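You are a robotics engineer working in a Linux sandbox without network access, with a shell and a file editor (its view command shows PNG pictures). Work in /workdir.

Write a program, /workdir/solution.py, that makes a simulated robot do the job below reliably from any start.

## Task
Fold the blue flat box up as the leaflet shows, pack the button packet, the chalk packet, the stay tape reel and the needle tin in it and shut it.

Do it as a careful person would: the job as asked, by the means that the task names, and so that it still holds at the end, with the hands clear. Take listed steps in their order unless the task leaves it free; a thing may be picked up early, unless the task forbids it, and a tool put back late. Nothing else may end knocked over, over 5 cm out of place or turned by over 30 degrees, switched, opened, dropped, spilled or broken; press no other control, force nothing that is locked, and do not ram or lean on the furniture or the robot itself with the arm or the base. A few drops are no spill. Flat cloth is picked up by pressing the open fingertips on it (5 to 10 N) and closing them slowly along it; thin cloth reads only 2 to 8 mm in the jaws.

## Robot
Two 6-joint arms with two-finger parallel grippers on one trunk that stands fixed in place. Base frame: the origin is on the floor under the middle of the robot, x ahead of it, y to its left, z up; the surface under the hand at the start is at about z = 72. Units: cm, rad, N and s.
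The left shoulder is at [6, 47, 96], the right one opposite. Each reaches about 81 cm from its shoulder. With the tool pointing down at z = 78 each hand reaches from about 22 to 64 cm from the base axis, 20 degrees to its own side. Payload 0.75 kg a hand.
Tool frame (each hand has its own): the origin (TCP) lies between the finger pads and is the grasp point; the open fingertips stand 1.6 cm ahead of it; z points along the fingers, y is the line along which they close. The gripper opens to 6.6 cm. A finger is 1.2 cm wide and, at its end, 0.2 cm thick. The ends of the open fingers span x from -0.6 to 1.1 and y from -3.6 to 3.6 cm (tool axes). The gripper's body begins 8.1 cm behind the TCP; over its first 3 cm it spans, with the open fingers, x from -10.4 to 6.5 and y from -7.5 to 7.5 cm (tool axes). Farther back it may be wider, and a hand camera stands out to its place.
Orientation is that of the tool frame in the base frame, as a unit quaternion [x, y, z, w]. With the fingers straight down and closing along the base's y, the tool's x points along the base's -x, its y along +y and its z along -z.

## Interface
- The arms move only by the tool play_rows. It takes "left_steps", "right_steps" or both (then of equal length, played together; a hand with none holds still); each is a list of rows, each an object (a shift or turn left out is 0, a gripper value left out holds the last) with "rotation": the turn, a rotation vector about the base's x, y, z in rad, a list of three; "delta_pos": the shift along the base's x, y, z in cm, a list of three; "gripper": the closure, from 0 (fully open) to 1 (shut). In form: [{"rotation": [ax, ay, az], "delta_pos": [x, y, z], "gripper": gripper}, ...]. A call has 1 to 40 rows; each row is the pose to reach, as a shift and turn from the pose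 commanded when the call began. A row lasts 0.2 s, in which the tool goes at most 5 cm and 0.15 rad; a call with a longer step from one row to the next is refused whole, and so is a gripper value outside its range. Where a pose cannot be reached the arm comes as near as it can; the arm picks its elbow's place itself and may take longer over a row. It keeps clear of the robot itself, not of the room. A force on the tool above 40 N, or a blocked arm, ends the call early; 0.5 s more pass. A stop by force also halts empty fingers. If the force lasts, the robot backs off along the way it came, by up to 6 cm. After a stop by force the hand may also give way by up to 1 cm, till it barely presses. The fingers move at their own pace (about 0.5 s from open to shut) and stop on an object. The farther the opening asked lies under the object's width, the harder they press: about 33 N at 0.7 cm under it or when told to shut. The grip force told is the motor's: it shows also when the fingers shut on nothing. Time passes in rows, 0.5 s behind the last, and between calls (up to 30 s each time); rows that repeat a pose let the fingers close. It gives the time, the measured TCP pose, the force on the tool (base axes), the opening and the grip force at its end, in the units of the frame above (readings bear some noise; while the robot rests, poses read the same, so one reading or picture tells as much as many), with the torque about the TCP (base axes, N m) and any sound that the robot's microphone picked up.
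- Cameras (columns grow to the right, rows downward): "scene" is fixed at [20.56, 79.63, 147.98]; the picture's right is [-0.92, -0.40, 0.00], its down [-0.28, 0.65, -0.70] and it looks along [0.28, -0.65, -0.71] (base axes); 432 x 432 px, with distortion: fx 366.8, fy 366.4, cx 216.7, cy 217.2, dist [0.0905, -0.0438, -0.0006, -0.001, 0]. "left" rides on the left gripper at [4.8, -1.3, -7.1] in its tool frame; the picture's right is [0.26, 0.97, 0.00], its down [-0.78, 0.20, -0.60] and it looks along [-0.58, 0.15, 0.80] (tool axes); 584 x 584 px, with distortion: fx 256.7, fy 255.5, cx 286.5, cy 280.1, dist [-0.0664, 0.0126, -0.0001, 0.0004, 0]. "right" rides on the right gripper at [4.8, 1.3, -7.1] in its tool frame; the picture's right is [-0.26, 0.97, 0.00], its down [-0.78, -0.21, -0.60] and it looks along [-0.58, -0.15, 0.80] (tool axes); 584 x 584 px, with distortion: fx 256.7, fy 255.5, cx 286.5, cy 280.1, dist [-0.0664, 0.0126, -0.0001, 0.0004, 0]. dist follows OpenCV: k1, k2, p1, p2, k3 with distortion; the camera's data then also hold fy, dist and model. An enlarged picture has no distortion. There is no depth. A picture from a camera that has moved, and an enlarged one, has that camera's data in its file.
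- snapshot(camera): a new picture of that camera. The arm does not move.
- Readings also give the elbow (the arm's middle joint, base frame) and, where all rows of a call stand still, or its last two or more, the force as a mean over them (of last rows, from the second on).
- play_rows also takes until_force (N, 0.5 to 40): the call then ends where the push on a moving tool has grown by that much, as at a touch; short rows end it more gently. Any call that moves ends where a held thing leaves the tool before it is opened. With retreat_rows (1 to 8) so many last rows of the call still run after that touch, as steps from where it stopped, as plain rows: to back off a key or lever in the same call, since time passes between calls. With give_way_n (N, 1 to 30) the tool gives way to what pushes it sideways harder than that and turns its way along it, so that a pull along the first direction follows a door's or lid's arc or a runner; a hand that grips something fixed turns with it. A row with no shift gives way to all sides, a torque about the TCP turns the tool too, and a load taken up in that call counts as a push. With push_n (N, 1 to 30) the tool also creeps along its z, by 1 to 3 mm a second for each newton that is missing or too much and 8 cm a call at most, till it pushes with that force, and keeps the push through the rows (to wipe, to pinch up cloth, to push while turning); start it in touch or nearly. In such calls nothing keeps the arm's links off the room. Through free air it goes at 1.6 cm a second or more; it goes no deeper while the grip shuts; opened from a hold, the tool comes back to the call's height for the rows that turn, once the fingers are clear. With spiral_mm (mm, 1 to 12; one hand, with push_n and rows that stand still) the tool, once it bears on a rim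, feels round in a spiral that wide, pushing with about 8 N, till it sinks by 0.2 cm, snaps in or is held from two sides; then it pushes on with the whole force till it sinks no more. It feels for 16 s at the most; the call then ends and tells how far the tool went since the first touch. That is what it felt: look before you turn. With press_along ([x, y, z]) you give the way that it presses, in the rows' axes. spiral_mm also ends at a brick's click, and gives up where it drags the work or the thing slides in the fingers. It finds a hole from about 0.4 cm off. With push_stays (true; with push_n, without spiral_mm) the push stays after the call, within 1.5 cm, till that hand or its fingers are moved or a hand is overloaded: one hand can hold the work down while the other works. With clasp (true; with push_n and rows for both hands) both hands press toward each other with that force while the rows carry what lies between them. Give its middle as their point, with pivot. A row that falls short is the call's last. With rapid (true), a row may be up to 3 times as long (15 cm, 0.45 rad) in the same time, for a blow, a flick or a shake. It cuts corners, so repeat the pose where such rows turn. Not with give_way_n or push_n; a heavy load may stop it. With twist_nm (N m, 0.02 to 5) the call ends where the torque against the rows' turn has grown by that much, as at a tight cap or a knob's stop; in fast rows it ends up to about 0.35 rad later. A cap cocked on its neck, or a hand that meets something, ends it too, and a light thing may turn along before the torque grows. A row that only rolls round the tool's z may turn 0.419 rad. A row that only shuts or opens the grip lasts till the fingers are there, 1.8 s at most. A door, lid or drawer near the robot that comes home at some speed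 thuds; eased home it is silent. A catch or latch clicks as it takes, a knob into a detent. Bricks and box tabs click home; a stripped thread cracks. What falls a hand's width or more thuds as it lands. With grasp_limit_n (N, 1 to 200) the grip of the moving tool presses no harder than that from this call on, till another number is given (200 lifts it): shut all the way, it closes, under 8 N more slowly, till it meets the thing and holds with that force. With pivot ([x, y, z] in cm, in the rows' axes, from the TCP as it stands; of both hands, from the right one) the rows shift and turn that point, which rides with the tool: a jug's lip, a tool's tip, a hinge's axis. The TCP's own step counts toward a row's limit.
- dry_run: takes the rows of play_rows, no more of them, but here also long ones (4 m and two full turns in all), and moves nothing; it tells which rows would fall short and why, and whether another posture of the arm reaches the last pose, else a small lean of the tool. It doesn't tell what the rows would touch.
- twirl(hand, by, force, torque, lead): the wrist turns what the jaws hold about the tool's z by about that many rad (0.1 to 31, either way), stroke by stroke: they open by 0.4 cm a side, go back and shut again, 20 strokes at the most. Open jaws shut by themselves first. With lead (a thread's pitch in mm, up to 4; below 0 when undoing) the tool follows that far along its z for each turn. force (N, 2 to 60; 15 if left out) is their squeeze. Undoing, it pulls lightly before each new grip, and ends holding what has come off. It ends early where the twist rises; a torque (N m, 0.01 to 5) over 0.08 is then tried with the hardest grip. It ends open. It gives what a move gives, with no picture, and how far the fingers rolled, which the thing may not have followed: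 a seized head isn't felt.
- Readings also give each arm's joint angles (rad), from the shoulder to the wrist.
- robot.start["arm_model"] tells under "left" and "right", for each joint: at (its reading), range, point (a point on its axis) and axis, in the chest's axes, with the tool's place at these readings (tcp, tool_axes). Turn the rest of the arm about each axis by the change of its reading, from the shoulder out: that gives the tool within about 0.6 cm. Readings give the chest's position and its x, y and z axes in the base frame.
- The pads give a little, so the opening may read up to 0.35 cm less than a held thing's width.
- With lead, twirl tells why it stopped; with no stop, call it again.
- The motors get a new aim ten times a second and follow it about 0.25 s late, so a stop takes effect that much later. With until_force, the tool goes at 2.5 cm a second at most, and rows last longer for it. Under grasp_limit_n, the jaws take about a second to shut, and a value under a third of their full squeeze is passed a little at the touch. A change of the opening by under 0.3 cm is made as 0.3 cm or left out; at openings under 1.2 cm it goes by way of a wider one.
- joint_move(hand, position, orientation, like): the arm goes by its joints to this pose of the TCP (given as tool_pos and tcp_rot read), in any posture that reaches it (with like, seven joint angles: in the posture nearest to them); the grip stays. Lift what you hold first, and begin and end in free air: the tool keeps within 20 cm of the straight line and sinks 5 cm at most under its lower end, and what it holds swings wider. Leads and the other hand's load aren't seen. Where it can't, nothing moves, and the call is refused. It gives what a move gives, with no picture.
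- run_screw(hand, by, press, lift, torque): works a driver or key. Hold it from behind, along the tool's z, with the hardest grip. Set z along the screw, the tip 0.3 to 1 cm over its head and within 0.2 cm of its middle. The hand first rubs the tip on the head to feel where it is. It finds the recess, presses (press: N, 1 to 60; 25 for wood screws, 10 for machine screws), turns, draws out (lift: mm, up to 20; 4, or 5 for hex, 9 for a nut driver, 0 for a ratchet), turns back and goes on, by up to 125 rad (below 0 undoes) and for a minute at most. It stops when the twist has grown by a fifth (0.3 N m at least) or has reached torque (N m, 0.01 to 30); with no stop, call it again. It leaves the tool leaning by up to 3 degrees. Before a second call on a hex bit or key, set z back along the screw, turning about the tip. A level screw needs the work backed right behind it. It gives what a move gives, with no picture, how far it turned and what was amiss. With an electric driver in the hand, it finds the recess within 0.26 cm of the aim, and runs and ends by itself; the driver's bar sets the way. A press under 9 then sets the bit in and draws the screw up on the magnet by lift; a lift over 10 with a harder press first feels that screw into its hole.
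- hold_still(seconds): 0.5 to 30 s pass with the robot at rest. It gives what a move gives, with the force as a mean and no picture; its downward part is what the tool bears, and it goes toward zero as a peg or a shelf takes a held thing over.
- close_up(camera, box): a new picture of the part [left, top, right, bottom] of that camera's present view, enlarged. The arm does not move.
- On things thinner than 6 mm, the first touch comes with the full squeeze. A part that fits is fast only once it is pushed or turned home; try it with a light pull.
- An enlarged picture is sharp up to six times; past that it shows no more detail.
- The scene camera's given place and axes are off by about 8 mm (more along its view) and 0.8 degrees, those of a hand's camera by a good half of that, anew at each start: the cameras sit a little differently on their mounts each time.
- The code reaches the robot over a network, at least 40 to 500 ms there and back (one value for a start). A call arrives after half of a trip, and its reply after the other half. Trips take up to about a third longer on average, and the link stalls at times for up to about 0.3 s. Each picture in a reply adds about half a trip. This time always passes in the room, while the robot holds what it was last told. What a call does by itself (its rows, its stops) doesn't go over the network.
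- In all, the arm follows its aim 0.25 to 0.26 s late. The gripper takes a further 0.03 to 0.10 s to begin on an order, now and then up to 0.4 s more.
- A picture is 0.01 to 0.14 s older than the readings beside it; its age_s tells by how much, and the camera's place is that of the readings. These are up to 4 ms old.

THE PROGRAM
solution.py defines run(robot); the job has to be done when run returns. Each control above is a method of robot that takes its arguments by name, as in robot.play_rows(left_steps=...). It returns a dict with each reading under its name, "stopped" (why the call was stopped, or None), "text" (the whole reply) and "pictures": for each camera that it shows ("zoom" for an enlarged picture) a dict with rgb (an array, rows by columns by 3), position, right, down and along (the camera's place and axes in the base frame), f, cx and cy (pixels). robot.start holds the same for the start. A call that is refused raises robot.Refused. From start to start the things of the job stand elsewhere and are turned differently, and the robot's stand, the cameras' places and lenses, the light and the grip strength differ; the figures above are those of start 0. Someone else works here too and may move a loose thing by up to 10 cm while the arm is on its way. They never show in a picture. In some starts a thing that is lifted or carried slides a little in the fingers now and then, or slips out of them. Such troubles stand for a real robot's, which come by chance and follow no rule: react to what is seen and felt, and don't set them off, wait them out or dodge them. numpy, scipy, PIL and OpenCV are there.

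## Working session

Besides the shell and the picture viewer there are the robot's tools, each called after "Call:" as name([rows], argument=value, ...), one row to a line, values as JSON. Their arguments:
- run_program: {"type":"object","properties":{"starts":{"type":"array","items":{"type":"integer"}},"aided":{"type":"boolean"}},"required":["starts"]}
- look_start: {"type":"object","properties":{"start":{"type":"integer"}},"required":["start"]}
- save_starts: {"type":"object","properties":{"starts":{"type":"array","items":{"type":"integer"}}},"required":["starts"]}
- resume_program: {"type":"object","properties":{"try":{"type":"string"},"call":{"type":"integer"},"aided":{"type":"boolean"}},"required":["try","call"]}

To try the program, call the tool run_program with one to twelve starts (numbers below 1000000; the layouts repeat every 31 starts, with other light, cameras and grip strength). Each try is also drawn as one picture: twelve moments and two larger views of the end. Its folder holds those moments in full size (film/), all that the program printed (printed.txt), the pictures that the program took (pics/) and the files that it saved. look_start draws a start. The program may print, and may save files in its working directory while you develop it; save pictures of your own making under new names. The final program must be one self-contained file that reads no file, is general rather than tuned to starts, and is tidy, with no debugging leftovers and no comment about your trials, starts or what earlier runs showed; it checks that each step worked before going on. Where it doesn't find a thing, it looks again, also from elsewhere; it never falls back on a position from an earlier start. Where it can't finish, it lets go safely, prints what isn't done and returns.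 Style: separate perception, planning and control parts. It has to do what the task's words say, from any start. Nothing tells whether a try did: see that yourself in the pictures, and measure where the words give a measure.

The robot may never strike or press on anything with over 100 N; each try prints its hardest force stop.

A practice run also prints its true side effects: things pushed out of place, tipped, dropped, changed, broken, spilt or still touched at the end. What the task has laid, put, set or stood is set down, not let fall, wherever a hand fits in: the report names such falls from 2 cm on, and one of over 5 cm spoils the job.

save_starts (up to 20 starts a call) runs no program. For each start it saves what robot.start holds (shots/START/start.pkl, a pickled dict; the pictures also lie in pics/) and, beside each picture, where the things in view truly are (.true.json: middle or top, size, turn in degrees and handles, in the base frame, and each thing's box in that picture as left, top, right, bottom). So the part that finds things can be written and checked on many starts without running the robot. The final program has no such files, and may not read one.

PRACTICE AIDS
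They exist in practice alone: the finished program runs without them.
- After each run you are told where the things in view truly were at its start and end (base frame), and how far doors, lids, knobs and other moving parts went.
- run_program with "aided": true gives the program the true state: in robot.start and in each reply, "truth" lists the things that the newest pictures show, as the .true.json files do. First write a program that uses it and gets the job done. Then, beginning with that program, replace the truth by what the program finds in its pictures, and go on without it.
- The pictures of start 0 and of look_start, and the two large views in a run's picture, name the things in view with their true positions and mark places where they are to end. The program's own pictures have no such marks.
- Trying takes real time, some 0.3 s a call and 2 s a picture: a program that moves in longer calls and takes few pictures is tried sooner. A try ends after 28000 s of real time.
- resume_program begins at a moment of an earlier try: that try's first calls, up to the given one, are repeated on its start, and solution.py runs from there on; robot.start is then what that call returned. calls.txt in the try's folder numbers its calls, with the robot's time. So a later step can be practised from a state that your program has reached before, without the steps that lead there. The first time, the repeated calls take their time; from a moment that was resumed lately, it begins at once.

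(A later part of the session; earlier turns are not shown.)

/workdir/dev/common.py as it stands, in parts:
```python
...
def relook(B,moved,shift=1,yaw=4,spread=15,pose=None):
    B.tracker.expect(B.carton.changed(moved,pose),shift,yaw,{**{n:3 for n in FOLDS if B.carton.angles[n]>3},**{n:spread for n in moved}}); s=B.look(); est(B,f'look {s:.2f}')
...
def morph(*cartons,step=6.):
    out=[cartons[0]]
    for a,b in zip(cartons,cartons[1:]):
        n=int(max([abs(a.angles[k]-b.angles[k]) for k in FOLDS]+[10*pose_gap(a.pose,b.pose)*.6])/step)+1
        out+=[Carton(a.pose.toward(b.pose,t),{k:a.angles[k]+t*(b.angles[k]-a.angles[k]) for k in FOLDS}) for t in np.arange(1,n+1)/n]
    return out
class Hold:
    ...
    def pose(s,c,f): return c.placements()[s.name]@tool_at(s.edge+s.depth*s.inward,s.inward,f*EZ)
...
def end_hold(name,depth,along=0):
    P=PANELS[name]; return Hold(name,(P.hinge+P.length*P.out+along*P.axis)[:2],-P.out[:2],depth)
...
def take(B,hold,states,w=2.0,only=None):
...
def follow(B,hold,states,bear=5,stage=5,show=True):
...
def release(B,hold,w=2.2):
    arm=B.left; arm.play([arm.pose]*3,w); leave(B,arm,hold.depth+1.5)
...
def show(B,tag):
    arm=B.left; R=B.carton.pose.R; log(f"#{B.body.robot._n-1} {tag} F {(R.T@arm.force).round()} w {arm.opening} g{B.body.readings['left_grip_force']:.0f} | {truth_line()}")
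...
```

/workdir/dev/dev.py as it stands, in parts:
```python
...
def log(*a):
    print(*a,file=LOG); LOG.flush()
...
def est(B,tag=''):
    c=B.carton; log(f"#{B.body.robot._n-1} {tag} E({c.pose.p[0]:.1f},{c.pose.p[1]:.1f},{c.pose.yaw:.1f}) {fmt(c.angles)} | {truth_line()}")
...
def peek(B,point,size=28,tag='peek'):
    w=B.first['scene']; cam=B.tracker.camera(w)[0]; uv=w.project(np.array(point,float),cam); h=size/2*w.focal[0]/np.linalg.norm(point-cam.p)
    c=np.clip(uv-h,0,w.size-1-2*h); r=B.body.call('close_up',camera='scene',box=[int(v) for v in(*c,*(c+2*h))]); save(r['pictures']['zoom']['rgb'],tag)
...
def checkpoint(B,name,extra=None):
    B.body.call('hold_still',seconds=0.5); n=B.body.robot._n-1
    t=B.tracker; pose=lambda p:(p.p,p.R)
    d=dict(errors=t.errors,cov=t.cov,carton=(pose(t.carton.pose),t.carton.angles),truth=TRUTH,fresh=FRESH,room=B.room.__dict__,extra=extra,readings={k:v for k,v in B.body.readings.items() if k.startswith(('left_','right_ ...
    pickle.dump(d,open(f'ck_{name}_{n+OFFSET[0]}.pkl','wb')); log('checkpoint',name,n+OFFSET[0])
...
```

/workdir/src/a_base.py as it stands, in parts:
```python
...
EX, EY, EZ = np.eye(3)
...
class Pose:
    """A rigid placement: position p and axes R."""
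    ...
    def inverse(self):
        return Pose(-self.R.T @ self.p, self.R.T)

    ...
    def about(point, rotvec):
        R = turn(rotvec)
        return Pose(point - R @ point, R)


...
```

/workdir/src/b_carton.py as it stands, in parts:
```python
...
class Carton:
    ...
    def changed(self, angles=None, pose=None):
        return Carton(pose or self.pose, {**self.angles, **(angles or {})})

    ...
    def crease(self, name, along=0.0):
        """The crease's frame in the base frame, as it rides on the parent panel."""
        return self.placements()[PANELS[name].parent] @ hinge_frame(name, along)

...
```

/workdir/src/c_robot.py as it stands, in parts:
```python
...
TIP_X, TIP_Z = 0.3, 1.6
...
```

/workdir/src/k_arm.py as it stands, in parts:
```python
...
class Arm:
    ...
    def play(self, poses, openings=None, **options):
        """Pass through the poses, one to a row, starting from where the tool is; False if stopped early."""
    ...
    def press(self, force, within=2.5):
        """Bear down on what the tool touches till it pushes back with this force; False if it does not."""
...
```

```bash
cd /workdir && cat src/h_reach.py src/k_arm.py src/m_bench.py dev/dev.py
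```

```text
# ---------------------------------------------------------------- planning: what an arm can do, and where

PLATFORM_FRONT, PLATFORM_TOP = 17.5, 84.0
HAND_POINTS = np.array([[x, y, z] for x in (-3, 3) for y in (-7.5, 7.5) for z in (-8.1, -11)]
                       + [[-10.4, y, z] for y in (-2.3, 2.3) for z in (-8.1, -12)] + [[6.5, 0, -7]]
                       + [[x, y, -20] for x in (-4, 4) for y in (-4, 4)])


def stacked(poses):
    return np.array([pose.p for pose in poses]), np.array([pose.R for pose in poses])


def tool_at(tip, z, y):
    """The tool pose with the middle between the fingertips at this point."""
    R = axes_from(z, y)
    return Pose(tip - R @ [TIP_X, 0, TIP_Z], R)


class Room:
    """What the hands and the carton have to keep clear of."""

    def __init__(self):
        self.far = 62.0

    def clearance(self, p, R):
        """For tool poses, the least room left round the hand's body, in cm."""
        points = p[..., None, :] + np.einsum("...ij,nj->...ni", R, HAND_POINTS)
        x, z = points[..., 0], points[..., 2]
        gaps = [z - TABLE_Z + 1.5, np.maximum(x - PLATFORM_FRONT, z - PLATFORM_TOP),
                self.far - x + 0.25 * (z - TABLE_Z)]
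        return np.min(gaps, (0, -1))


def path_merit(linkage, room, p, R):
    """For paths (second last axis of p): the joints along the better wrist posture, and an ease from 1 down.

    Below 0 the path is out of reach, runs into a joint's limit or the room, or spins the wrist too fast.
    """
    first = linkage.solve(p[..., 0, :], R[..., 0, :, :])[0]
    clear = room.clearance(p, R).min(-1) / 3.0
    options = []
    for start in (first, linkage.flipped(first)):
        q, spare = linkage.track(p, R, start)
        jerk = np.abs(np.diff(q, axis=-2, prepend=q[..., :1, :])).max((-1, -2))
        terms = [clear, (spare.min(-1) - 1.0) / 7.0, (linkage.slack(q).min(-1) - 0.08) / 0.4, (0.75 - jerk) / 0.5]
        options.append((q, np.minimum(np.min(terms, 0), 1.0) - 0.03 * np.abs(q[..., 3]).mean(-1)))
    (q0, ease0), (q1, ease1) = options
    return np.where((ease0 >= ease1)[..., None, None], q0, q1), np.maximum(ease0, ease1)


def view_poses(mount, target, distance, slopes):
    """Tool poses from which the hand camera has the target just above the fingertips."""
    sight_in_tool = unit(mount.R @ [0, -0.22, 1])
    poses = []
    for slope in slopes:
        for bearing in np.arange(0, 360, 45 if slope < 80 else 120):
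            sight = -np.array([cosd(slope) * cosd(bearing), cosd(slope) * sind(bearing), sind(slope)])
            for roll in np.arange(0, 360, 45):
                R = axes_from(sight, [cosd(roll), sind(roll), 0]) @ axes_from(sight_in_tool, EY).T
                if R[2, 2] < -0.55:
                    poses.append(Pose(target - distance * sight - R @ mount.p, R))
    return poses


def reachable_views(linkage, room, poses, floor):
    """Those of the poses that are easy to reach and keep the fingers above this height, with their joints."""
    p, R = stacked(poses)
    q, ease = path_merit(linkage, room, p[:, None], R[:, None])
    good = np.flatnonzero((ease > 0.3) & (p[:, 2] > floor) & (np.abs(q[:, 0, 3]) < 1.9))
    return [poses[i] for i in good], q[good, 0]


def calibration_postures(linkage, room, mount, target, start, count):
    """Postures that show the target and differ from each other as much as may be, in a handy order."""
    _, options = reachable_views(linkage, room, view_poses(mount, target, 28, (50, 70)), TABLE_Z + 12)
    options = options[np.abs(options[:, 5]) < 2.4]
    chosen, weights = [start], np.array([2, 2, 2, 1, 2, 0.7])
    for _ in range(min(count, len(options))):
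        gaps = np.min([np.linalg.norm((options - q) * weights, axis=1) for q in chosen], 0)
        chosen.append(options[gaps.argmax()])
    return sorted(chosen[1:], key=lambda q: q[3] + 0.3 * q[5])


def telling_view(tracker, room, hand, template, start, folds, floor, taken=()):
    """The posture from which the hand camera tells most about these folds and the carton's place."""
    carton, mount = tracker.carton, tracker.mount(hand)
    corners = carton.corners()
    target = np.mean([corners[name].mean(0) for name in ["floor", *folds]], 0)
    poses, options = reachable_views(tracker.linkages[hand], room, view_poses(mount, target, 27, (52, 68)), floor)
    if not poses:
        return None
    nearby = np.argsort(np.abs(options - start).sum(1))[:24]
    placed, merits = carton.placements(), []
    for index in nearby:
        camera = poses[index] @ mount
        chosen, points, _, _ = visible_rim(carton, camera.p)
        pixels = template.project(points, camera)
        seen = template.in_view(pixels, 10) & (sample(template.fingers, pixels[None], 1.0)[0] < 0.1)
        merit = np.log(seen.sum() + 5.0) - 0.12 * np.abs(options[index] - start).sum()
        for name in folds:
            swing = np.cross(placed[name].R @ PANELS[name].axis, points - placed[name](PANELS[name].hinge))
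            motion = np.linalg.norm(template.project(points + 0.02 * swing, camera) - pixels, axis=1)
            merit += 0.5 * np.log((motion ** 2)[seen & RIM_MOVED_BY[chosen, FOLDS.index(name)]].sum() + 1) / len(folds)
        merits.append(merit - sum(3 * np.exp(-np.linalg.norm(camera.p - eye) / 12) for eye in taken))
    return options[nearby[np.argmax(merits)]]


# ---------------------------------------------------------------- control: the arms

class Trouble(Exception):
    """A step did not work out."""


class Body:
    """The link to the robot, with its latest readings."""

    def __init__(self, robot):
        self.robot, self.readings = robot, dict(robot.start)

    def call(self, control, **arguments):
        try:
            reply = getattr(self.robot, control)(**arguments)
        except self.robot.Refused as refusal:
            raise Trouble(f"{control} was refused: {refusal}") from None
        self.readings.update(reply)
        return reply

    def joints(self, hand):
        return np.array(self.readings[hand + "_joint angles"])[JOINTS]

    def read_pose(self, hand):
        return Pose(self.readings[hand + "_tool_pos"],
                    Rotation.from_quat(self.readings[hand + "_tcp_rot"]).as_matrix())

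    def picture(self, camera, data):
        return Picture(camera, data, None if camera == "scene" else self.joints(camera))


class Arm:
    """One arm, driven in true poses: the tracker's joint offsets are taken out of every command."""

    def __init__(self, body, tracker, hand):
        self.body, self.tracker, self.hand = body, tracker, hand
        self.linkage = tracker.linkages[hand]

    @property
    def joints(self):
        return self.body.joints(self.hand) + self.tracker.offsets(self.hand)

    @property
    def pose(self):
        as_read = self.linkage.tool(self.body.joints(self.hand))
        return self.linkage.tool(self.joints) @ as_read.inverse() @ self.body.read_pose(self.hand)

    @property
    def opening(self):
        return self.body.readings[self.hand + "_grip_width"]

    @property
    def force(self):
        return np.array(self.body.readings[self.hand + "_wrist_force"])

    def play(self, poses, openings=None, **options):
        """Pass through the poses, one to a row, starting from where the tool is; False if stopped early."""
        joints, _ = self.linkage.track(np.array([pose.p for pose in poses]), np.array([pose.R for pose in poses]),
                                       self.joints)
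        anchor = last = self.body.read_pose(self.hand)
        aims = []
        for q, opening in zip(joints, np.broadcast_to(np.nan if openings is None else openings, len(poses))):
            aim = self.linkage.tool(q - self.tracker.offsets(self.hand))
            aims += [(pose, opening) for pose in densified([last, aim], ROW_SHIFT, ROW_TURN)]
            last = aim
        for first in range(0, len(aims), 40):
            rows = []
            for aim, opening in aims[first:first + 40]:
                rows.append({"delta_pos": (aim.p - anchor.p).tolist(),
                             "rotation": rotvec_of(aim.R @ anchor.R.T).tolist()})
                if np.isfinite(opening):
                    rows[-1]["gripper"] = float(np.clip(1 - opening / FULL_OPENING, 0, 1))
            if self.body.call("play_rows", **{self.hand + "_steps": rows}, **options)["stopped"]:
                return False
            anchor = aim
        return True

    def glide(self, *poses, step=2.0, opening=None, rest=1, **options):
        """Go straight from pose to pose, at most step cm to a row."""
        path = densified([self.pose, *poses], step)
        return self.play(path + path[-1:] * rest, opening, **options)

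    def settle(self, pose, within=0.12, tries=4):
        """Take out what the soft joints leave of a move."""
        for _ in range(tries):
            if pose_gap(self.pose, pose) < within:
                break
            self.glide(pose)

    def loaded(self, force):
        """The pose to command so that the tool, held where it is, pushes with this much more force."""
        tool, points, axes = self.linkage.chain(self.joints)
        torques = np.cross(axes, tool.p - points) @ np.asarray(force) / 100
        return self.linkage.tool(self.joints + torques / JOINT_STIFFNESS) @ tool.inverse() @ self.pose

    def press(self, force, within=2.5):
        """Bear down on what the tool touches till it pushes back with this force; False if it does not."""
        for _ in range(6):
            missing = force - self.force
            if np.linalg.norm(missing) < within:
                return True
            self.play([self.loaded(-0.8 * missing) if self.force[2] > 7 else self.pose.shifted(-0.25 * EZ)] * 2)
        return False

    def grip(self, opening, **options):
        return self.play([self.pose], opening, **options)

    def swing(self, joints):
        """Go through free air to a posture."""
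        as_read = joints - self.tracker.offsets(self.hand)
        pose = self.linkage.tool(as_read)
        reply = self.body.call("joint_move", hand=self.hand, position=pose.p.tolist(),
                               orientation=Rotation.from_matrix(pose.R).as_quat().tolist(),
                               like=np.insert(as_read, 2, 0.0).tolist())
        return not reply["stopped"]

    def snapshot(self):
        picture = self.body.picture(self.hand, self.body.call("snapshot", camera=self.hand)["pictures"][self.hand])
        picture.hide_fingers(self.tracker.mount(self.hand), self.opening, 6)
        return picture


# ---------------------------------------------------------------- control: looking and getting about

class Bench:
    """The two arms at the table, with all that is known of it."""

    def __init__(self, robot):
        self.body = body = Body(robot)
        self.first = {name: body.picture(name, data) for name, data in robot.start["pictures"].items()}
        hands = ("left", "right")
        chest = np.array(robot.start["chest position"])
        self.tracker = Tracker({hand: Linkage(robot.start["arm_model"][hand], chest) for hand in hands},
                               {hand: body.read_pose(hand).inverse() @ self.first[hand].pose for hand in hands})
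        self.arms = {hand: Arm(body, self.tracker, hand) for hand in hands}
        self.left, self.right = self.arms.values()
        self.room = Room()
        for hand in hands:
            self.first[hand].hide_fingers(self.tracker.mount(hand), FULL_OPENING, 20)

    @property
    def carton(self):
        return self.tracker.carton

    def ceiling(self):
        """The height at which the fingers pass over everything on the table."""
        return max(TABLE_Z + 9, max(corners[:, 2].max() for corners in self.carton.corners().values()) + 4.5)

    def swing_is_clear(self, arm, start, end):
        poses = [arm.linkage.tool(q) for q in np.linspace(start, end, 14)[1:-1]]
        p, R = stacked(poses)
        lowest = (p[:, None] + np.einsum("nij,mj->nmi", R, HAND_POINTS))[..., 2].min()
        floor = min(self.ceiling(), arm.linkage.tool(start).p[2], arm.linkage.tool(end).p[2]) - 1.0
        return self.room.clearance(p, R).min() > 1 and min(p[:, 2].min(), lowest + 2) > floor

    def travel(self, arm, joints):
        """Take the hand through free air to a posture, higher up if the straight swing is not clear."""
        start = arm.joints
        route = [joints]
        for rise in (0.2, 0.4, 0.6):
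            if all(self.swing_is_clear(arm, a, b) for a, b in zip([start] + route, route)):
                break
            route = [(start + joints) / 2 - [0, rise, 0, 0, 0, 0], joints]
        for posture in route:
            if not arm.swing(posture):
                raise Trouble("the arm met something on its way")

    def scene_picture(self):
        """An enlarged picture of the carton from the fixed camera."""
        whole = self.first["scene"]
        pixels = whole.project(np.vstack(list(self.carton.corners().values())), self.tracker.camera(whole)[0])
        size = min(np.ptp(pixels, axis=0).max() + 30, whole.size.min() - 1)
        corner = np.clip((pixels.min(0) + pixels.max(0) - size) / 2, 0, whole.size - 1 - size)
        reply = self.body.call("close_up", camera="scene", box=[int(v) for v in (*corner, *(corner + size))])
        return self.body.picture("scene", reply["pictures"]["zoom"])

    def calibrate(self, arm, count):
        """Learn an arm's errors from pictures of the carton out of several postures."""
        target = self.carton.pose([0, 3, 0])
        pictures = []
        for posture in calibration_postures(arm.linkage, self.room, self.tracker.mount(arm.hand), target,
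                                            arm.joints, count):
            self.travel(arm, posture)
            pictures.append(arm.snapshot())
        self.tracker.fit_fingertips(arm.hand, pictures)
        for picture in pictures:
            picture.hide_fingers(self.tracker.mount(arm.hand), FULL_OPENING, 6)
        return pictures

    def find_blank(self):
        guesses = blank_guesses(self.tracker, [self.first["scene"], self.first["left"]])
        self.tracker.carton = guesses[0]
        pictures = self.calibrate(self.left, 7) + [self.scene_picture()]
        self.tracker.fit(pictures, (40, 40, 30, 30, 20, 20, 14, 10, 7, 5, 3, 3))
        self.tracker.expect(self.carton, 0.02, 0.1, {})
        return self.tracker.agreement(pictures)

    def look(self, arm=None):
        """Bring the carton's state up to date; gives the share of its rim that was found."""
        arm = arm or self.left
        loose = [name for name in FOLDS if self.tracker.doubt(name) > 4]
        posture = telling_view(self.tracker, self.room, arm.hand, self.first[arm.hand], arm.joints, loose,
                               self.ceiling())
        self.travel(arm, posture)
        return follow_carton(self.tracker, [arm.snapshot()])


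import pickle, time, base64, zlib, traceback
np.set_printoptions(precision=2, suppress=True, linewidth=170)
LOG=open('log.txt','w'); TRUTH={}; FRESH=[]; NV=[0]
def log(*a):
    print(*a,file=LOG); LOG.flush()
def short(n): return n.replace('blue flat box','').strip() or 'box'
ABBR={n:''.join(w[0] for w in n.split()).upper() for n in FOLDS}; ABBR['lid']='LID'; ABBR['lid flap']='FLAP'
_call=Body.call; CALLS=[]
def _logged(self,control,**a):
    r=_call(self,control,**a)
    CALLS.append((control,a,{k:v for k,v in r.items() if k not in('pictures','truth')}))
    if r.get('truth'):
        FRESH[:]=[short(t['name']) for t in r['truth']]
        for t in r['truth']: TRUTH[short(t['name'])]=t
    extra=[l[:130] for l in r['text'].split('\n') if not l.startswith(('left_','right_','chest','clock','left joints','right joints','stops so far')) and 'as much as was asked' not in l]
    if control in('play_rows','joint_move','hold_still') and (extra or r['stopped']): log('   !',self.robot._n-1,control,r['stopped'] or '',[e for e in extra if not r['stopped'] or r['stopped'][:20] not in e])
    return r
Body.call=_logged
def fmt(angles): return ' '.join(f'{ABBR[n]}={v:.0f}' for n,v in angles.items() if abs(v)>1.5)
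def truth_line():
    if 'box' not in TRUTH: return ''
    b=TRUTH['box']; return f"T({b['centre'][0]},{b['centre'][1]},{b['yaw']:.0f}{' tilt %d'%b['tilt'] if b['tilt'] else ''}) "+fmt({n:TRUTH[n]['now'] for n in FOLDS if n in FRESH and 'now' in TRUTH[n]})
def est(B,tag=''):
    c=B.carton; log(f"#{B.body.robot._n-1} {tag} E({c.pose.p[0]:.1f},{c.pose.p[1]:.1f},{c.pose.yaw:.1f}) {fmt(c.angles)} | {truth_line()}")
def state(B,arm,tag,frame,aim=None):
    p=frame.inverse()@arm.pose; s=''
    if aim is not None: s=f'err {frame.R.T@(arm.pose.p-aim.p)} {np.degrees(frame.R.T@rotvec_of(arm.pose.R@aim.R.T)).round(1)}'
    log(f"#{B.body.robot._n-1} {tag} tip {p([TIP_X,0,TIP_Z])} {s} F {(frame.R.T@arm.force).round(0)} w {arm.opening} g {B.body.readings[arm.hand+'_grip_force']:.0f} | {truth_line()}")
def draw(pic,cam,carton):
    im=pic.rgb.copy(); ch,pts,J,e=edge_evidence(pic,cam,carton,3)
    for uv,m in zip(pic.project(pts,cam),e): cv2.circle(im,tuple(int(v) for v in uv*16),16,(255,255,0) if abs(m)<2.5 else (255,0,0),-1,cv2.LINE_AA,4)
    return im
def save(im,tag):
    NV[0]+=1; cv2.imwrite(f'v_{NV[0]:03d}_{tag}.jpg',im[...,::-1])
_follow=follow_carton; LOOKS=[]
def follow_carton(tracker,pictures,*a,**k):
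    before=copy.copy(tracker); share=_follow(tracker,pictures,*a,**k)
    if DRAW:
        for p in pictures: save(draw(p,tracker.camera(p)[0],tracker.carton),'fit')
    return share
DRAW=False
def peek(B,point,size=28,tag='peek'):
    w=B.first['scene']; cam=B.tracker.camera(w)[0]; uv=w.project(np.array(point,float),cam); h=size/2*w.focal[0]/np.linalg.norm(point-cam.p)
    c=np.clip(uv-h,0,w.size-1-2*h); r=B.body.call('close_up',camera='scene',box=[int(v) for v in(*c,*(c+2*h))]); save(r['pictures']['zoom']['rgb'],tag)
def handpic(B,arm,tag='hand'): save(B.body.call('snapshot',camera=arm.hand)['pictures'][arm.hand]['rgb'],tag)
def checkpoint(B,name,extra=None):
    B.body.call('hold_still',seconds=0.5); n=B.body.robot._n-1
    t=B.tracker; pose=lambda p:(p.p,p.R)
    d=dict(errors=t.errors,cov=t.cov,carton=(pose(t.carton.pose),t.carton.angles),truth=TRUTH,fresh=FRESH,room=B.room.__dict__,extra=extra,readings={k:v for k,v in B.body.readings.items() if k.startswith(('left_','right_'))},start=B.start)
    pickle.dump(d,open(f'ck_{name}_{n+OFFSET[0]}.pkl','wb')); log('checkpoint',name,n+OFFSET[0])
OFFSET=[0]
class Shim:
    def __init__(s,robot,start): s.__dict__.update(_r=robot,start=start)
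    def __getattr__(s,k): return getattr(s._r,k)
def begin(robot,cls=None):
    cls=cls or Bench
    if not globals().get('CK'):
        B=cls(robot); B.start={k:v for k,v in robot.start.items() if k!='truth'}
        B.start['pictures']={k:{**v,'rgb':np.zeros_like(v['rgb'])} for k,v in B.start['pictures'].items()}
        for t in robot.start.get('truth',[]): TRUTH[short(t['name'])]=t; FRESH.append(short(t['name']))
        return B
    d=pickle.loads(zlib.decompress(base64.b64decode(CK))); B=cls(Shim(robot,d['start'])); B.start=d['start']; B.body.readings.update(d['readings'])
    t=B.tracker; t.errors=d['errors']; t.cov=d['cov']; t.carton=Carton(Pose(*d['carton'][0]),d['carton'][1]); TRUTH.update(d['truth']); FRESH[:]=d['fresh']; B.room.__dict__.update(d['room']); B.extra=d['extra']
    OFFSET[0]=CKN-(robot._n-1)
    return B
def run(robot):
    t0=time.time(); B=begin(robot,globals().get('Job'))
    try: experiment(B)
    except Exception: log(traceback.format_exc())
    pickle.dump(CALLS,open('calls.pkl','wb'))
    log(f"end #{robot._n-1} clock {B.body.readings['clock']} real {time.time()-t0:.0f}")
```

```bash
cd /workdir && cat dev/common.py dev/x.py tmp/t.py tmp/m.py tmp/u.py mk.py sheet.py
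```

```text
def approach(B,arm,path,back=6.0):
    hover=path[0].shifted(-back*path[0].R[:,2]); top=hover.shifted(EZ*max(0,B.ceiling()-hover.p[2]))
    full=densified([top,top,hover,*path],2.0); q,ease=path_merit(arm.linkage,B.room,*stacked(full)); return hover,q,ease
def best(B,arm,paths,back=6.0):
    o=[approach(B,arm,p,back) for p in paths]; i=int(np.argmax([e-0.02*np.abs(q[0]-arm.joints).sum() for h,q,e in o])); log('  ease',[round(float(e),2) for h,q,e in o]) if o[i][2]<.5 else 0
    if o[i][2]<-.1: raise Trouble('no path')
    B.travel(arm,o[i][1][0]); arm.hover=o[i][0]; return i
def dirs(t): return np.array([cosd(t),0,sind(t)]),np.array([-sind(t),0,cosd(t)])
def pry_pose(C,a,lean,w,flip,lift=0.0):
    e,up=dirs(lean)
    return C@tool_at(np.array([-a,0,.15+lift])+e*w/2,-up,flip*e)
def pry_plan(L,a,th0,lean0,lean1):
    def ws(th,lean):
        E=L*np.array([cosd(th),sind(th)])-[-a,.15]
        return E@[cosd(lean),sind(lean)]+.15*sind(th-lean),E@[-sind(lean),cosd(lean)]
    s0=ws(th0,lean0)[1]; out=[]
    for lean in np.linspace(lean0,lean1,int(abs(lean1-lean0)/3)+2):
        ths=np.arange(th0,min(lean+90,181),.25); th=ths[np.argmin([abs(ws(t,lean)[1]-s0) for t in ths])]; out.append((lean,th,ws(th,lean)[0]))
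    return s0,out
def leave(B,arm,back=5):
    p=arm.pose.shifted(-back*arm.pose.R[:,2]); arm.glide(p,p.shifted(EZ*max(.5,B.ceiling()+1-p.p[2])))
def relook(B,moved,shift=1,yaw=4,spread=15,pose=None):
    B.tracker.expect(B.carton.changed(moved,pose),shift,yaw,{**{n:3 for n in FOLDS if B.carton.angles[n]>3},**{n:spread for n in moved}}); s=B.look(); est(B,f'look {s:.2f}')
def rest_of(peak): return float(np.interp(peak,[0,13,136,159,180],[0,0,70,90,108]))
def pry(B,name,top=40,a=.6,push=25,N=(6,7,8,8,8),stage=8.2,along=0,inward=6.):
    arm=B.left; c=B.carton; C=c.crease(name,along); L=PANELS[name].length; th0=c.angles[name]; w=a+L*cosd(th0); l0=-np.degrees(.3/w); I=C.inverse(); ay=C.R[:,1]
    f=(1,-1)[best(B,arm,[[pry_pose(C,a,l,w,f) for l in(l0,top/2,top)] for f in(1,-1)])]
    above=pry_pose(C,a,l0+1.3,w+.45,f,.4); arm.glide(above,opening=w+.45,grasp_limit_n=200); arm.settle(above,.15,2)
    tip=lambda s:arm.pose([TIP_X,s*f*arm.opening/2,TIP_Z]); M=lambda:B.body.readings['left_wrist_torque']@ay; g=lambda:B.body.readings['left_grip_force']
    arm.play([above.shifted(-.65*EZ)]*2); want=push*EZ+inward*C.R[:,0]; arm.press(want,3.5); x0=I(tip(-1))[0]
    arm.play([arm.pose],arm.opening-1.8,grasp_limit_n=5)
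    for k in range(5):
        if M()<.12: break
        arm.play([Pose.about(tip(-1),ay*np.radians(.8))@arm.loaded(.6*(arm.force-want))])
    tr=[f"PRY {ABBR[name]} {th0:.0f} in {x0:.2f}>{I(tip(-1))[[0,2]]} out {I(tip(1))[[0,2]]} k{k} M {M():.2f} F {(C.R.T@arm.force).round()} g{g():.0f}:"]
    p0=arm.pose; piv=tip(-1); w0=arm.opening; l=0; peak=th0; n=0
    while l<top:
        p0=arm.loaded(.6*(arm.force-want)); piv=tip(-1); l+=stage
        arm.play([Pose.about(piv,-ay*np.radians(stage))@p0],w0-1.8,grasp_limit_n=N[min(n,len(N)-1)]); n+=1
        tr.append(f"{TRUTH[name]['now']:.0f}/g{g():.0f}/{arm.opening-w0:.2f}/{arm.force@C.R[:,0]:.0f},{arm.force[2]:.0f}/{I(tip(-1))[0]:.1f}")
        if arm.opening<w0-.8: break
        o=I(tip(1)); peak=np.degrees(np.arctan2(o[2]+.15+L*sind(th0)*0,o[0]))+th0
    log(' '.join(tr))
    arm.play([arm.loaded(EZ*arm.force[2]).shifted(.3*EZ)]*2); e=f*arm.pose.R[:,1]; p=arm.pose.shifted(.5*EZ+.5*e); arm.play([p,p],min(6.6,arm.opening+1.2),grasp_limit_n=200); leave(B,arm)
    relook(B,{name:max(th0,rest_of(peak))})
def tips(B,arm,C,f,tag,name):
    p=C.inverse()@arm.pose; w=arm.opening; z=p.R[:,2]
    log(f"#{B.body.robot._n-1} {tag} lean {np.degrees(np.arctan2(z[0],-z[2])):.1f} in {p([TIP_X,-f*w/2,TIP_Z])[[0,2]]} out {p([TIP_X,f*w/2,TIP_Z])[[0,2]]} F {(C.R.T@arm.force).round(0)} M {(C.R.T@B.body.readings['left_wrist_torque'])[1]:.2f} w {w} g {B.body.readings['left_grip_force']:.0f} | {truth_line()}")
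SHOW=False
def morph(*cartons,step=6.):
    out=[cartons[0]]
    for a,b in zip(cartons,cartons[1:]):
        n=int(max([abs(a.angles[k]-b.angles[k]) for k in FOLDS]+[10*pose_gap(a.pose,b.pose)*.6])/step)+1
        out+=[Carton(a.pose.toward(b.pose,t),{k:a.angles[k]+t*(b.angles[k]-a.angles[k]) for k in FOLDS}) for t in np.arange(1,n+1)/n]
    return out
class Hold:
    def __init__(s,name,edge,inward,depth): s.name,s.edge,s.inward,s.depth=name,np.array([*edge,0.]),unit([*inward,0.]),depth
    def pose(s,c,f): return c.placements()[s.name]@tool_at(s.edge+s.depth*s.inward,s.inward,f*EZ)
    def point(s,c): return c.placements()[s.name](s.edge)
def end_hold(name,depth,along=0):
    P=PANELS[name]; return Hold(name,(P.hinge+P.length*P.out+along*P.axis)[:2],-P.out[:2],depth)
def ear_hold(name,depth=2.,reach=3.4):
    P=PANELS[name]; sx=np.sign(P.hinge[0]); return Hold(name,(sx*13.7,P.hinge[1]+P.out[1]*reach),(-sx,0),depth)
def take(B,hold,states,w=2.0,only=None):
    arm=B.left; c=B.carton
    def entry(f):
        p=hold.pose(states[0],f); tilt=np.linalg.norm(rotvec_of(p.R@hold.pose(c,f).R.T)); extra=hold.depth*np.tan(tilt)
        return p.shifted(hold.point(c)-hold.point(states[0])+f*p.R[:,1]*extra/2),extra
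    fs=[only] if only else(1,-1); f=fs[best(B,arm,[[entry(f)[0]]+[hold.pose(s,f) for s in states] for f in fs],back=hold.depth+3)]; e,extra=entry(f); w+=extra; hold.f=f
    pre=e.shifted(-(hold.depth+.8)*e.R[:,2]); arm.glide(arm.hover,pre,opening=w,grasp_limit_n=200); arm.settle(pre,.15,2); arm.glide(e,step=1)
    p=hold.pose(states[0],f).shifted(.1*EZ)
    if extra>.2:
        up=p.shifted(f*p.R[:,1]*(w/2-.15)); arm.play([e.toward(up,k) for k in(.33,.66,1)]+[up.toward(p,k) for k in(.33,.66,1,1,1)],[w]*3+[w*.66,w*.33,0,0,0])
    else: arm.play([p]*3,0)
    B.lift=.1; log(f"TAKE {ABBR[hold.name]} f{f} w {arm.opening} F {arm.force.round()}")
def follow(B,hold,states,bear=5,stage=5,show=True):
    arm=B.left; R=B.carton.pose.R
    for idx in np.array_split(np.arange(1,len(states)),max(1,round((len(states)-1)/stage))):
        path=[hold.pose(states[i],hold.f).shifted(B.lift*EZ) for i in idx]
        ok=arm.play(path+path[-1:])
        if show: log(f"#{B.body.robot._n-1}  aim {fmt({k:v for k,v in states[idx[-1]].angles.items() if abs(v-states[0].angles[k])>.1})} lift {B.lift:.1f} F {(R.T@arm.force).round()} M {(R.T@B.body.readings['left_wrist_torque']).round(2)} w {arm.opening} | {truth_line()}")
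        if not ok: return False
        if bear is not None: B.lift+=np.clip((arm.force[2]-bear)/30,-.3,.4)
    return True
def release(B,hold,w=2.2):
    arm=B.left; arm.play([arm.pose]*3,w); leave(B,arm,hold.depth+1.5)
def bend(B,hold,angles,first=None,last=None,bear=5,pk=False,look=True):
    c=B.carton; s0=c.changed(first or {}); s1=s0.changed(angles); rest={k:max(c.angles[k],rest_of(v)) for k,v in angles.items()}
    s2=c.changed({**rest,**(last or {})}); out=morph(s0,s1); take(B,hold,out); follow(B,hold,out,bear,show=SHOW)
    if pk: peek(B,hold.point(s1),30)
    follow(B,hold,morph(s1,s2),bear,stage=20,show=False); release(B,hold)
    if look: relook(B,{**{k:c.angles[k] for k in first or {}},**rest},1.5,8)
def carry(B,hold,x,y,yaw):
    c=B.carton; g=c.changed(pose=Carton.on_table(x,y,yaw).pose); st=morph(c,g); take(B,hold,st); B.lift=.3; follow(B,hold,st,None,40,False); release(B,hold); relook(B,{},1.5,8,pose=g.pose)
def fold_side(B,name):
    for k in range(5):
        if B.carton.angles[name]>14: break
        pry(B,name,32 if B.carton.angles[name]>5 else 40)
    if B.carton.angles[name]<40: bend(B,end_hold(name,1.7),{name:100},{name:45},{name:48})
    bend(B,end_hold(name,3.2),{name:141})
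def startup(B):
    B.travel(B.right,B.right.linkage.solve(np.array([30,-42,102.]),axes_from(-EZ,EY))[0])
    log(B.find_blank()); est(B,'found'); checkpoint(B,'found')
def pitched(c,wall,phi):
    H=c.crease(wall); return c.changed({wall:phi},Pose.about(H.p,H.R[:,1]*np.radians(phi))@c.pose)
def ease_of(B,hold,states): return max(approach(B,B.left,[hold.pose(s,f) for s in states])[2] for f in(1,-1))
def show(B,tag):
    arm=B.left; R=B.carton.pose.R; log(f"#{B.body.robot._n-1} {tag} F {(R.T@arm.force).round()} w {arm.opening} g{B.body.readings['left_grip_force']:.0f} | {truth_line()}")
def fold_over(B,hold,pinched,flat,first=None,pk=False):
    arm=B.left; c=B.carton; s0=c.changed(first or {}); s1=s0.changed(pinched); s2=s0.changed(flat); out=morph(s0,s1)
    take(B,hold,out); follow(B,hold,out,7,show=SHOW); f=hold.f; name=hold.name
    axis=s1.placements()[name].R@PANELS[name].axis; inward=np.cross(EZ,-axis); inward*=-1
    arm.press(12*EZ,3); show(B,'preload')
    p=arm.pose; tip=p([TIP_X,-f*arm.opening/2,TIP_Z]) ; side=f if (p.R[:,1]*f)[2]>0 else -f
    tip=p([TIP_X,side*arm.opening/2,TIP_Z]); elev=np.degrees(np.arcsin(-p.R[2,2])); poses=[]; ws=[]
    for b in np.linspace(0,82-elev,8)[1:]:
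        w=.9+(hold.depth+.4)*sind(b); R=turn(-axis*np.radians(b))@p.R; poses.append(Pose(tip-R@[TIP_X,side*w/2,TIP_Z],R)); ws.append(w)
    arm.play(poses+poses[-1:],ws+ws[-1:]); show(B,'turned')
    if pk: peek(B,tip,22)
    local=hold.edge+hold.depth*hold.inward; d=s2.placements()[name](local)-s1.placements()[name](local)
    arm.play([arm.pose.shifted(d*k) for k in(.5,1,1)]); show(B,'down'); arm.press(20*EZ,4); show(B,'pressed')
    p=arm.pose; arm.glide(p.shifted(2*EZ-1.2*unit([*d[:2],0])),p.shifted(5*EZ-2.5*unit([*d[:2],0]))); leave(B,arm,1)
    relook(B,{k:rest_of(v) for k,v in flat.items()},1.5,8)
def propped(c,psi,sigma):
    H=c.crease('front wall'); ay=H.R[:,1]; end=H([9.87,0,0]); hinge=end+9.87*(-cosd(sigma)*H.R[:,0]+sind(sigma)*EZ)
    return c.changed({'front wall':psi-sigma},Pose(hinge-H.p)@Pose.about(H.p,ay*np.radians(psi))@c.pose)
def tip_plan(c,side,back=45,depth=2.,peak=88):
    sx=np.sign(PANELS[side].hinge[0]); d=np.array([-sx*cosd(back),-sind(back)]); tip=np.array([sx*(13.85-depth),-5.9]); L=depth/cosd(back)
    a=c.angles['front wall']; key=np.array([(0,-a),(45+a,45),(peak-6,32),(peak,0)],float); K=np.vstack([np.linspace(p,q,n,endpoint=False) for p,q,n in zip(key,key[1:],(8,7,6))]+[key[-1:]])
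    return Hold(side,tip-d*L,d,L),[c]+[propped(c,*k) for k in K[1:]]
def tip_up(B,pk=False):
    c=B.carton; arm=B.left; R=c.pose.R
    hold,out=max([tip_plan(c,s+' side',b) for s in('left','right') for b in(35,45)],key=lambda p:ease_of(B,*p)); log(hold.inward)
    take(B,hold,out); follow(B,hold,out[:9],None,8); follow(B,hold,out[8:],None,3); arm.press(18*EZ,4); show(B,'pressed')
    if pk: peek(B,c.pose.p+8*EZ,55)
    arm.play([arm.loaded(EZ*arm.force[2])]); B.lift=.3
    follow(B,hold,[pitched(c,'front wall',a) for a in np.linspace(88,0,12)],None,20); release(B,hold); relook(B,{'front wall':42},1.5,8)
def fork(H,f,finger,point,e,w):
    """finger +1: outer, -1: inner; point (x out, z up) in H; e: elevation, pointing outward"""
    n=np.array([sind(e),0,cosd(e)]); return H@tool_at(np.array([point[0],0,point[1]])-finger*n*w/2,[cosd(e),0,-sind(e)],-f*n)
def on_inner(theta,s):
    c2=np.interp(theta,[90,160,200,240],[0,20,45,88]); c3=np.array([-.7*sind(c2),4.7+.7*cosd(c2)])
    return c3+s*np.array([cosd(theta),sind(theta)])+.15*np.array([sind(theta),-cosd(theta)])
def over_plan(c,depth=1.6,low=163):
    hold=end_hold('inner wall',depth); W='front wall'; s0=c.changed({W:max(c.angles[W],55),'wall top':2,'inner wall':2}); s1=s0.changed({W:89,'wall top':7,'inner wall':7}); s2=s1.changed({'wall top':20,'inner wall':low-109})
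    H=c.crease(W); s=4.47-depth; e0=180-low
    keys=[('open',1,on_inner(181,s),e0+3,1.6),('turn',1,on_inner(185,s),45,2.2),('turn',1,on_inner(187,s),70,2.3),('turn',1,on_inner(190,s),97,2.3),('close',1,on_inner(190,s),97,0),('swap',-1,on_inner(190,s+.2),72,0),('wide',-1,on_inner(190,s+.2),72,2.6),('wide',-1,on_inner(192,s+.2),76,5.4),
          ('down',-1,on_inner(213,s+.2),85,4.4),('down',-1,on_inner(235,s+.2),90,2.9),('down',-1,on_inner(255,s+.2),90,1.8)]
    return hold,morph(s0,s1),morph(s1,s2),H,keys
def over_path(c,f,**k):
    hold,a,b,H,keys=over_plan(c,**k); return [hold.pose(s,f) for s in a+b]+[fork(H,f,*key[1:]) for key in keys]
def over(B,pk=()):
    arm=B.left; hold,a,b,H,keys=over_plan(B.carton); I=H.inverse()
    f=(1,-1)[best(B,arm,[over_path(B.carton,f) for f in(1,-1)],back=5)]
    take(B,hold,a+b,only=f); B.lift=0; follow(B,hold,a,None,8); arm.press(9*EZ,3); follow(B,hold,b,None,4); arm.press(14*EZ,3); show(B,'pre')
    if 'pre' in pk: peek(B,H([-6,0,4]),34)
    last=(1,on_inner(163,4.47-hold.depth),17,.3); log('d',H.R.T@(arm.pose.p-fork(H,f,*last).p))
    for i,(tag,*key) in enumerate(keys):
        n=int(max(abs(key[2]-last[2])/6,abs(key[3]-last[3])/.4,2))+1; ts=np.arange(1,n+1)/n; ws=last[3]+ts*(key[3]-last[3])
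        rows=[fork(H,f,key[0],last[1]+t*(key[1]-last[1]),last[2]+t*(key[2]-last[2]),w) for t,w in zip(ts,ws)]
        arm.play(rows+rows[-1:]*2,[last[3]*(i>0),*ws,ws[-1]]); last=key; tip=I(arm.pose([TIP_X,-f*key[0]*arm.opening/2,TIP_Z]))
        log(f"#{B.body.robot._n-1} {tag} aim {key[1]} tip {tip[[0,2]]} F {(H.R.T@arm.force).round()} w {arm.opening} g{B.body.readings['left_grip_force']:.0f} | {truth_line()}")
        if i in pk: peek(B,H([-2,0,4]),24)
    p=fork(H,f,1,(.15,1.6),90,.95); arm.play([p]*3,0); show(B,'squeeze')
    for e in(96,84): arm.play([Pose.about(H.p,H.R[:,1]*np.radians(90-e))@p]*2,0); show(B,f'rock {e}')
    arm.play([p]*3,2.5); show(B,'open'); leave(B,arm,5); relook(B,{'front wall':90,'wall top':90,'inner wall':90,**{n:90 for n in FOLDS if 'side' in n or 'front ear' in n}},1.5,8,4)
def experiment(B):
    over(B,('pre',3,7,9)); checkpoint(B,'locked')
import pickle,glob,sys,types
exec(''.join(open(f).read() for f in sorted(glob.glob('/workdir/src/*.py'))))
exec(open('/workdir/dev/common.py').read())
np.set_printoptions(precision=2,suppress=True,linewidth=190)
def bench(run,name):
    d=pickle.load(open(glob.glob(f'/workdir/runs/{run:03d}*/ck_{name}_*.pkl')[0],'rb')); B=Bench(types.SimpleNamespace(start=d['start']))
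    B.body.readings.update(d['readings']); t=B.tracker; t.errors=d['errors']; t.cov=d['cov']; t.carton=Carton(Pose(*d['carton'][0]),d['carton'][1]); return B
exec(open('/workdir/tmp/t.py').read())
def emap(B,paths,title='',xs=range(32,53,4),ys=range(18,43,4),yaws=range(-165,76,15),back=6):
    """paths given for a carton at the origin with yaw 0"""
    G=np.array([(x,y,a) for x in xs for y in ys for a in yaws],float); Rz=spin(2,np.radians(G[:,2])); E=[]
    for path in paths:
        hover=path[0].shifted(-back*path[0].R[:,2]); p,R=stacked(densified([hover,*path],2.0))
        P=np.einsum('gij,nj->gni',Rz,p)+np.c_[G[:,:2],0*G[:,0]][:,None]; RR=np.einsum('gij,njk->gnik',Rz,R)
        E.append(path_merit(B.left.linkage,B.room,P,RR)[1])
    E=np.array(E); e=E.max(0).reshape(len(xs),len(ys),len(yaws)); k=E.argmax(0).reshape(e.shape)
    print(title,' cols y=',list(ys))
    for i,x in enumerate(xs):
        row=[]
        for j,y in enumerate(ys):
            ok=[a for a,v in zip(yaws,e[i,j]) if v>.15]; b=e[i,j].argmax()
            row.append(f"{e[i,j,b]:.1f}@{yaws[b]}#{k[i,j,b]}[{min(ok) if ok else ''},{max(ok) if ok else ''}]".ljust(24))
        print(x,''.join(row))
    return e
exec(open('/workdir/tmp/m.py').read()); exec(open('/workdir/dev/x.py').read())
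B=bench(40,'pitched'); c=B.carton.changed(pose=Carton.on_table(0,0,0).pose)
P=over_path(c,1); n=len(P)-9; print(P[n-1].p,P[n-1].R,P[n].p,P[n].R)
emap(B,[over_path(c,f) for f in(1,-1)],'over',yaws=range(-180,180,15))
print([approach(B,B.left,over_path(B.carton,f))[2] for f in(1,-1)])
#!/usr/bin/env python3
"""mk.py experiment.py [run checkpoint] : dev build.  mk.py final : tidy build"""
import sys,glob,zlib,base64,os
src=''.join(open(f).read() for f in sorted(glob.glob('/workdir/src/*.py')))
if sys.argv[1]!='final':
    src+=open('/workdir/dev/dev.py').read()+'\n'+''.join(open(f).read()+'\n' for f in sys.argv[1].split(','))
    if len(sys.argv)>2:
        r=(sys.argv[2].split('s')+['*'])[:2]; f=glob.glob(f'/workdir/runs/{int(r[0]):03d}_start{r[1]}/ck_{sys.argv[3]}_*.pkl')[0]; n=int(f[:-4].split('_')[-1])
        src+=f"\nCK={base64.b64encode(zlib.compress(open(f,'rb').read()))!r}\nCKN={n}\n"; print('resume',f.split('/')[-2],n)
compile(src,'solution.py','exec'); open('/workdir/solution.py','w').write(src)
#!/usr/bin/env python3
"""sheet.py [run-substring] [pattern...] : contact sheet of the pictures of the last (or given) run -> tmp/s.png"""
import sys,glob,os,argparse
from PIL import Image,ImageDraw
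ap=argparse.ArgumentParser(); ap.add_argument('-r',default=''); ap.add_argument('-c',type=int,default=3); ap.add_argument('-s',type=int,default=440); ap.add_argument('-o',default='tmp/s.png'); ap.add_argument('-g',type=float,default=1.0); ap.add_argument('-q',action='store_true'); ap.add_argument('pat',nargs='*')
a=ap.parse_args()
d=sorted([x for x in glob.glob('/workdir/runs/*') if a.r in os.path.basename(x)],key=lambda x:int(os.path.basename(x).split('_')[0]))[-1]
fs=[f for f in sorted(glob.glob(d+'/pics/*.png')) if not os.path.basename(f).startswith('000')]+sorted(glob.glob(d+'/v_*.png'))+sorted(glob.glob(d+'/v_*.jpg'))
if a.pat: fs=[f for f in fs if any(p in os.path.basename(f) for p in a.pat)]
if not a.q and os.path.exists(d+'/log.txt'): print(open(d+'/log.txt').read())
print(d,len(fs))
if fs:
    n=len(fs); c=min(a.c,n); W=Image.new('RGB',(c*a.s,((n+c-1)//c)*a.s))
    for i,f in enumerate(fs):
        im=Image.open(f).convert('RGB').resize((a.s,a.s),Image.LANCZOS)
        if a.g!=1: im=im.point(lambda v:255*(v/255)**a.g)
        ImageDraw.Draw(im).text((3,3),os.path.basename(f)[:-4],fill=(255,255,0)); W.paste(im,((i%c)*a.s,(i//c)*a.s))
    W.save('/workdir/'+a.o)
```

View /workdir/start0/pics/000_scene.png

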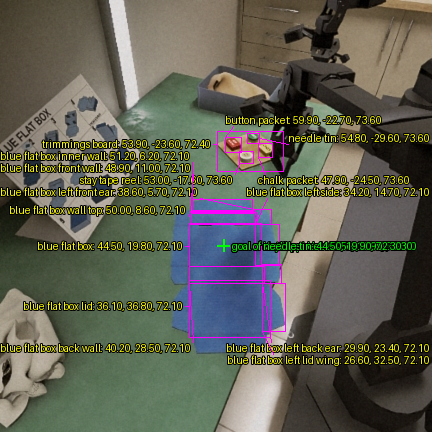

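```bash
cd /workdir && cp dev/x.py dev/over.py && sed -i '/^def experiment/,$d' dev/over.py && cat > dev/x.py <<'E'
def overfold(B,name,steps,pk=False):
    arm=B.left; hold=end_hold(name,3.2); c=B.carton; s1=c.changed({name:135}); out=morph(c,s1)
    take(B,hold,out+[c.changed({name:141})]); follow(B,hold,out,5,stage=8,show=False); show(B,'135')
    H=c.crease(name); last=135
    for a,bear in steps:
        p=Pose.about(H.p,-H.R[:,1]*np.radians(a-last))@arm.pose; last=a
        aim=hold.pose(c.changed({name:a}),hold.f); p=Pose(p.p,aim.R)
        arm.play([p]*2); arm.press(bear*EZ,3); z=H.R.T@arm.pose.R[:,2]
        log(f'aim {a} tool {np.degrees(np.arctan2(-z[2],-z[0])):.1f} tip {(H.inverse()@arm.pose)([TIP_X,0,TIP_Z])}'); show(B,f'  {bear}')
    if pk: peek(B,H([-6,0,3]),34)
    B.lift=.1; follow(B,hold,morph(c.changed({name:138}),c.changed({name:82})),5,stage=20,show=False); release(B,hold)
    side=name.split()[0]; relook(B,{name:80,side+' front ear':-10,side+' back ear':-10},1.5,8)
def experiment(B):
    est(B,'begin')
    overfold(B,'left side',[(141,10),(145,15),(149,20),(153,22),(153,28)],True)
    overfold(B,'right side',[(141,10),(146,18),(151,25)],True)
    checkpoint(B,'upright')
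E
./mk.py dev/common.py,dev/over.py,dev/x.py 32 sides
```

```text
resume 032_start19 143
```

Call:
resume_program(try="032_start19", call=143, aided=true)

```text
start 19: the program ran to its end; ended at 274 s after 59 calls; force stops 3, the hardest at 46 N; side effects: none; picture: runs/043_start19/film.png
truly, at the start (base frame, cm): blue flat box middle [36.4, 19.9, 72.1], turned -59.0 degrees; button packet middle [41.5, -10.7, 73.6], turned -169.0 degrees; blue flat box inside top [36.5, 20.0, 72.3], turned -59.0 degrees; chalk packet middle [34.7, -20.9, 73.6], turned -169.0 degrees; stay tape reel middle [33.0, -12.4, 73.6], turned -169.0 degrees; needle tin middle [43.2, -19.2, 73.6], turned -169.0 degrees; blue flat box right side middle [42.2, 10.0, 72.1], turned to 0.0 degrees (shut 90.0, open 0.0); blue flat box front wall middle [28.0, 14.9, 72.1], turned to -0.0 degrees (shut 90.0, open 0.0); blue flat box back wall middle [44.8, 24.9, 72.1], turned to -0.0 degrees (shut 90.0, open 0.0); blue flat box right back ear middle [50.6, 15.0, 72.1], turned to 0.0 degrees (shut 90.0, open 0.0); blue flat box right front ear middle [33.6, 4.9, 72.1], turned to -0.0 degrees (shut 90.0, open 0.0); blue flat box wall top middle [25.6, 13.5, 72.1], turned to -0.0 degrees (shut 90.0, open 0.0); blue flat box left side middle [30.5, 29.8, 72.1], turned to 0.0 degrees (shut 90.0, open 0.0); blue flat box inner wall middle [23.4, 12.2, 72.1], turned to 0.0 degrees (shut 90.0, open 0.0); blue flat box left back ear middle [38.9, 34.7, 72.1], turned to 0.0 degrees (shut 90.0, open 0.0); blue flat box left front ear middle [21.9, 24.7, 72.1], turned to -0.0 degrees (shut 90.0, open 0.0)
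truly, at the end (base frame, cm): blue flat box middle [37.6, 31.0, 72.2], turned -103.0 degrees; button packet middle [41.5, -10.7, 73.6], turned -169.0 degrees; blue flat box inside top [37.7, 30.9, 72.3], turned -103.0 degrees; chalk packet middle [34.7, -20.9, 73.6], turned -169.0 degrees; stay tape reel middle [33.0, -12.4, 73.6], turned -169.0 degrees; needle tin middle [43.2, -19.2, 73.6], turned -169.0 degrees; blue flat box right side middle [35.5, 21.7, 74.5], turned to 82.1 degrees (shut 90.0, open 0.0); blue flat box right front ear middle [25.7, 23.8, 74.5], turned to -1.3 degrees (shut 90.0, open 0.0); blue flat box front wall middle [28.0, 33.1, 72.2], turned to 1.0 degrees (shut 90.0, open 0.0); blue flat box left side middle [39.7, 40.2, 74.5], turned to 82.6 degrees (shut 90.0, open 0.0); blue flat box right back ear middle [45.0, 19.5, 74.5], turned to -1.0 degrees (shut 90.0, open 0.0); blue flat box wall top middle [25.4, 33.7, 72.2], turned to -0.0 degrees (shut 90.0, open 0.0); blue flat box left front ear middle [29.9, 42.4, 74.5], turned to -1.1 degrees (shut 90.0, open 0.0); blue flat box back wall middle [47.1, 28.8, 72.2], turned to 0.1 degrees (shut 90.0, open 0.0); blue flat box inner wall middle [22.8, 34.3, 72.3], turned to -0.0 degrees (shut 90.0, open 0.0); blue flat box left back ear middle [49.1, 38.1, 74.5], turned to -1.0 degrees (shut 90.0, open 0.0)
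truly, parts that move: blue flat box right side turns from 90 (shut) to 0 (open) degrees: 0 at the start, 0 to 139.5 on the way, 82.1 at the end; blue flat box front wall turns from 90 (shut) to 0 (open) degrees: -0 at the start, -0 to 2.1 on the way, 1 at the end; blue flat box back wall turns from 90 (shut) to 0 (open) degrees: -0 at the start, -0.7 to 2.4 on the way, 0.1 at the end; blue flat box right back ear turns from 90 (shut) to 0 (open) degrees: 0 at the start, -10.4 to 0 on the way, -1 at the end; blue flat box right front ear turns from 90 (shut) to 0 (open) degrees: -0 at the start, -10.4 to -0 on the way, -1.3 at the end; blue flat box wall top turns from 90 (shut) to 0 (open) degrees: -0 at the start, -0 to -0 on the way, -0 at the end; blue flat box left side turns from 90 (shut) to 0 (open) degrees: 0 at the start, 0 to 140 on the way, 82.6 at the end; blue flat box inner wall turns from 90 (shut) to 0 (open) degrees: 0 at the start, 0 to 0 on the way, -0 at the end
```

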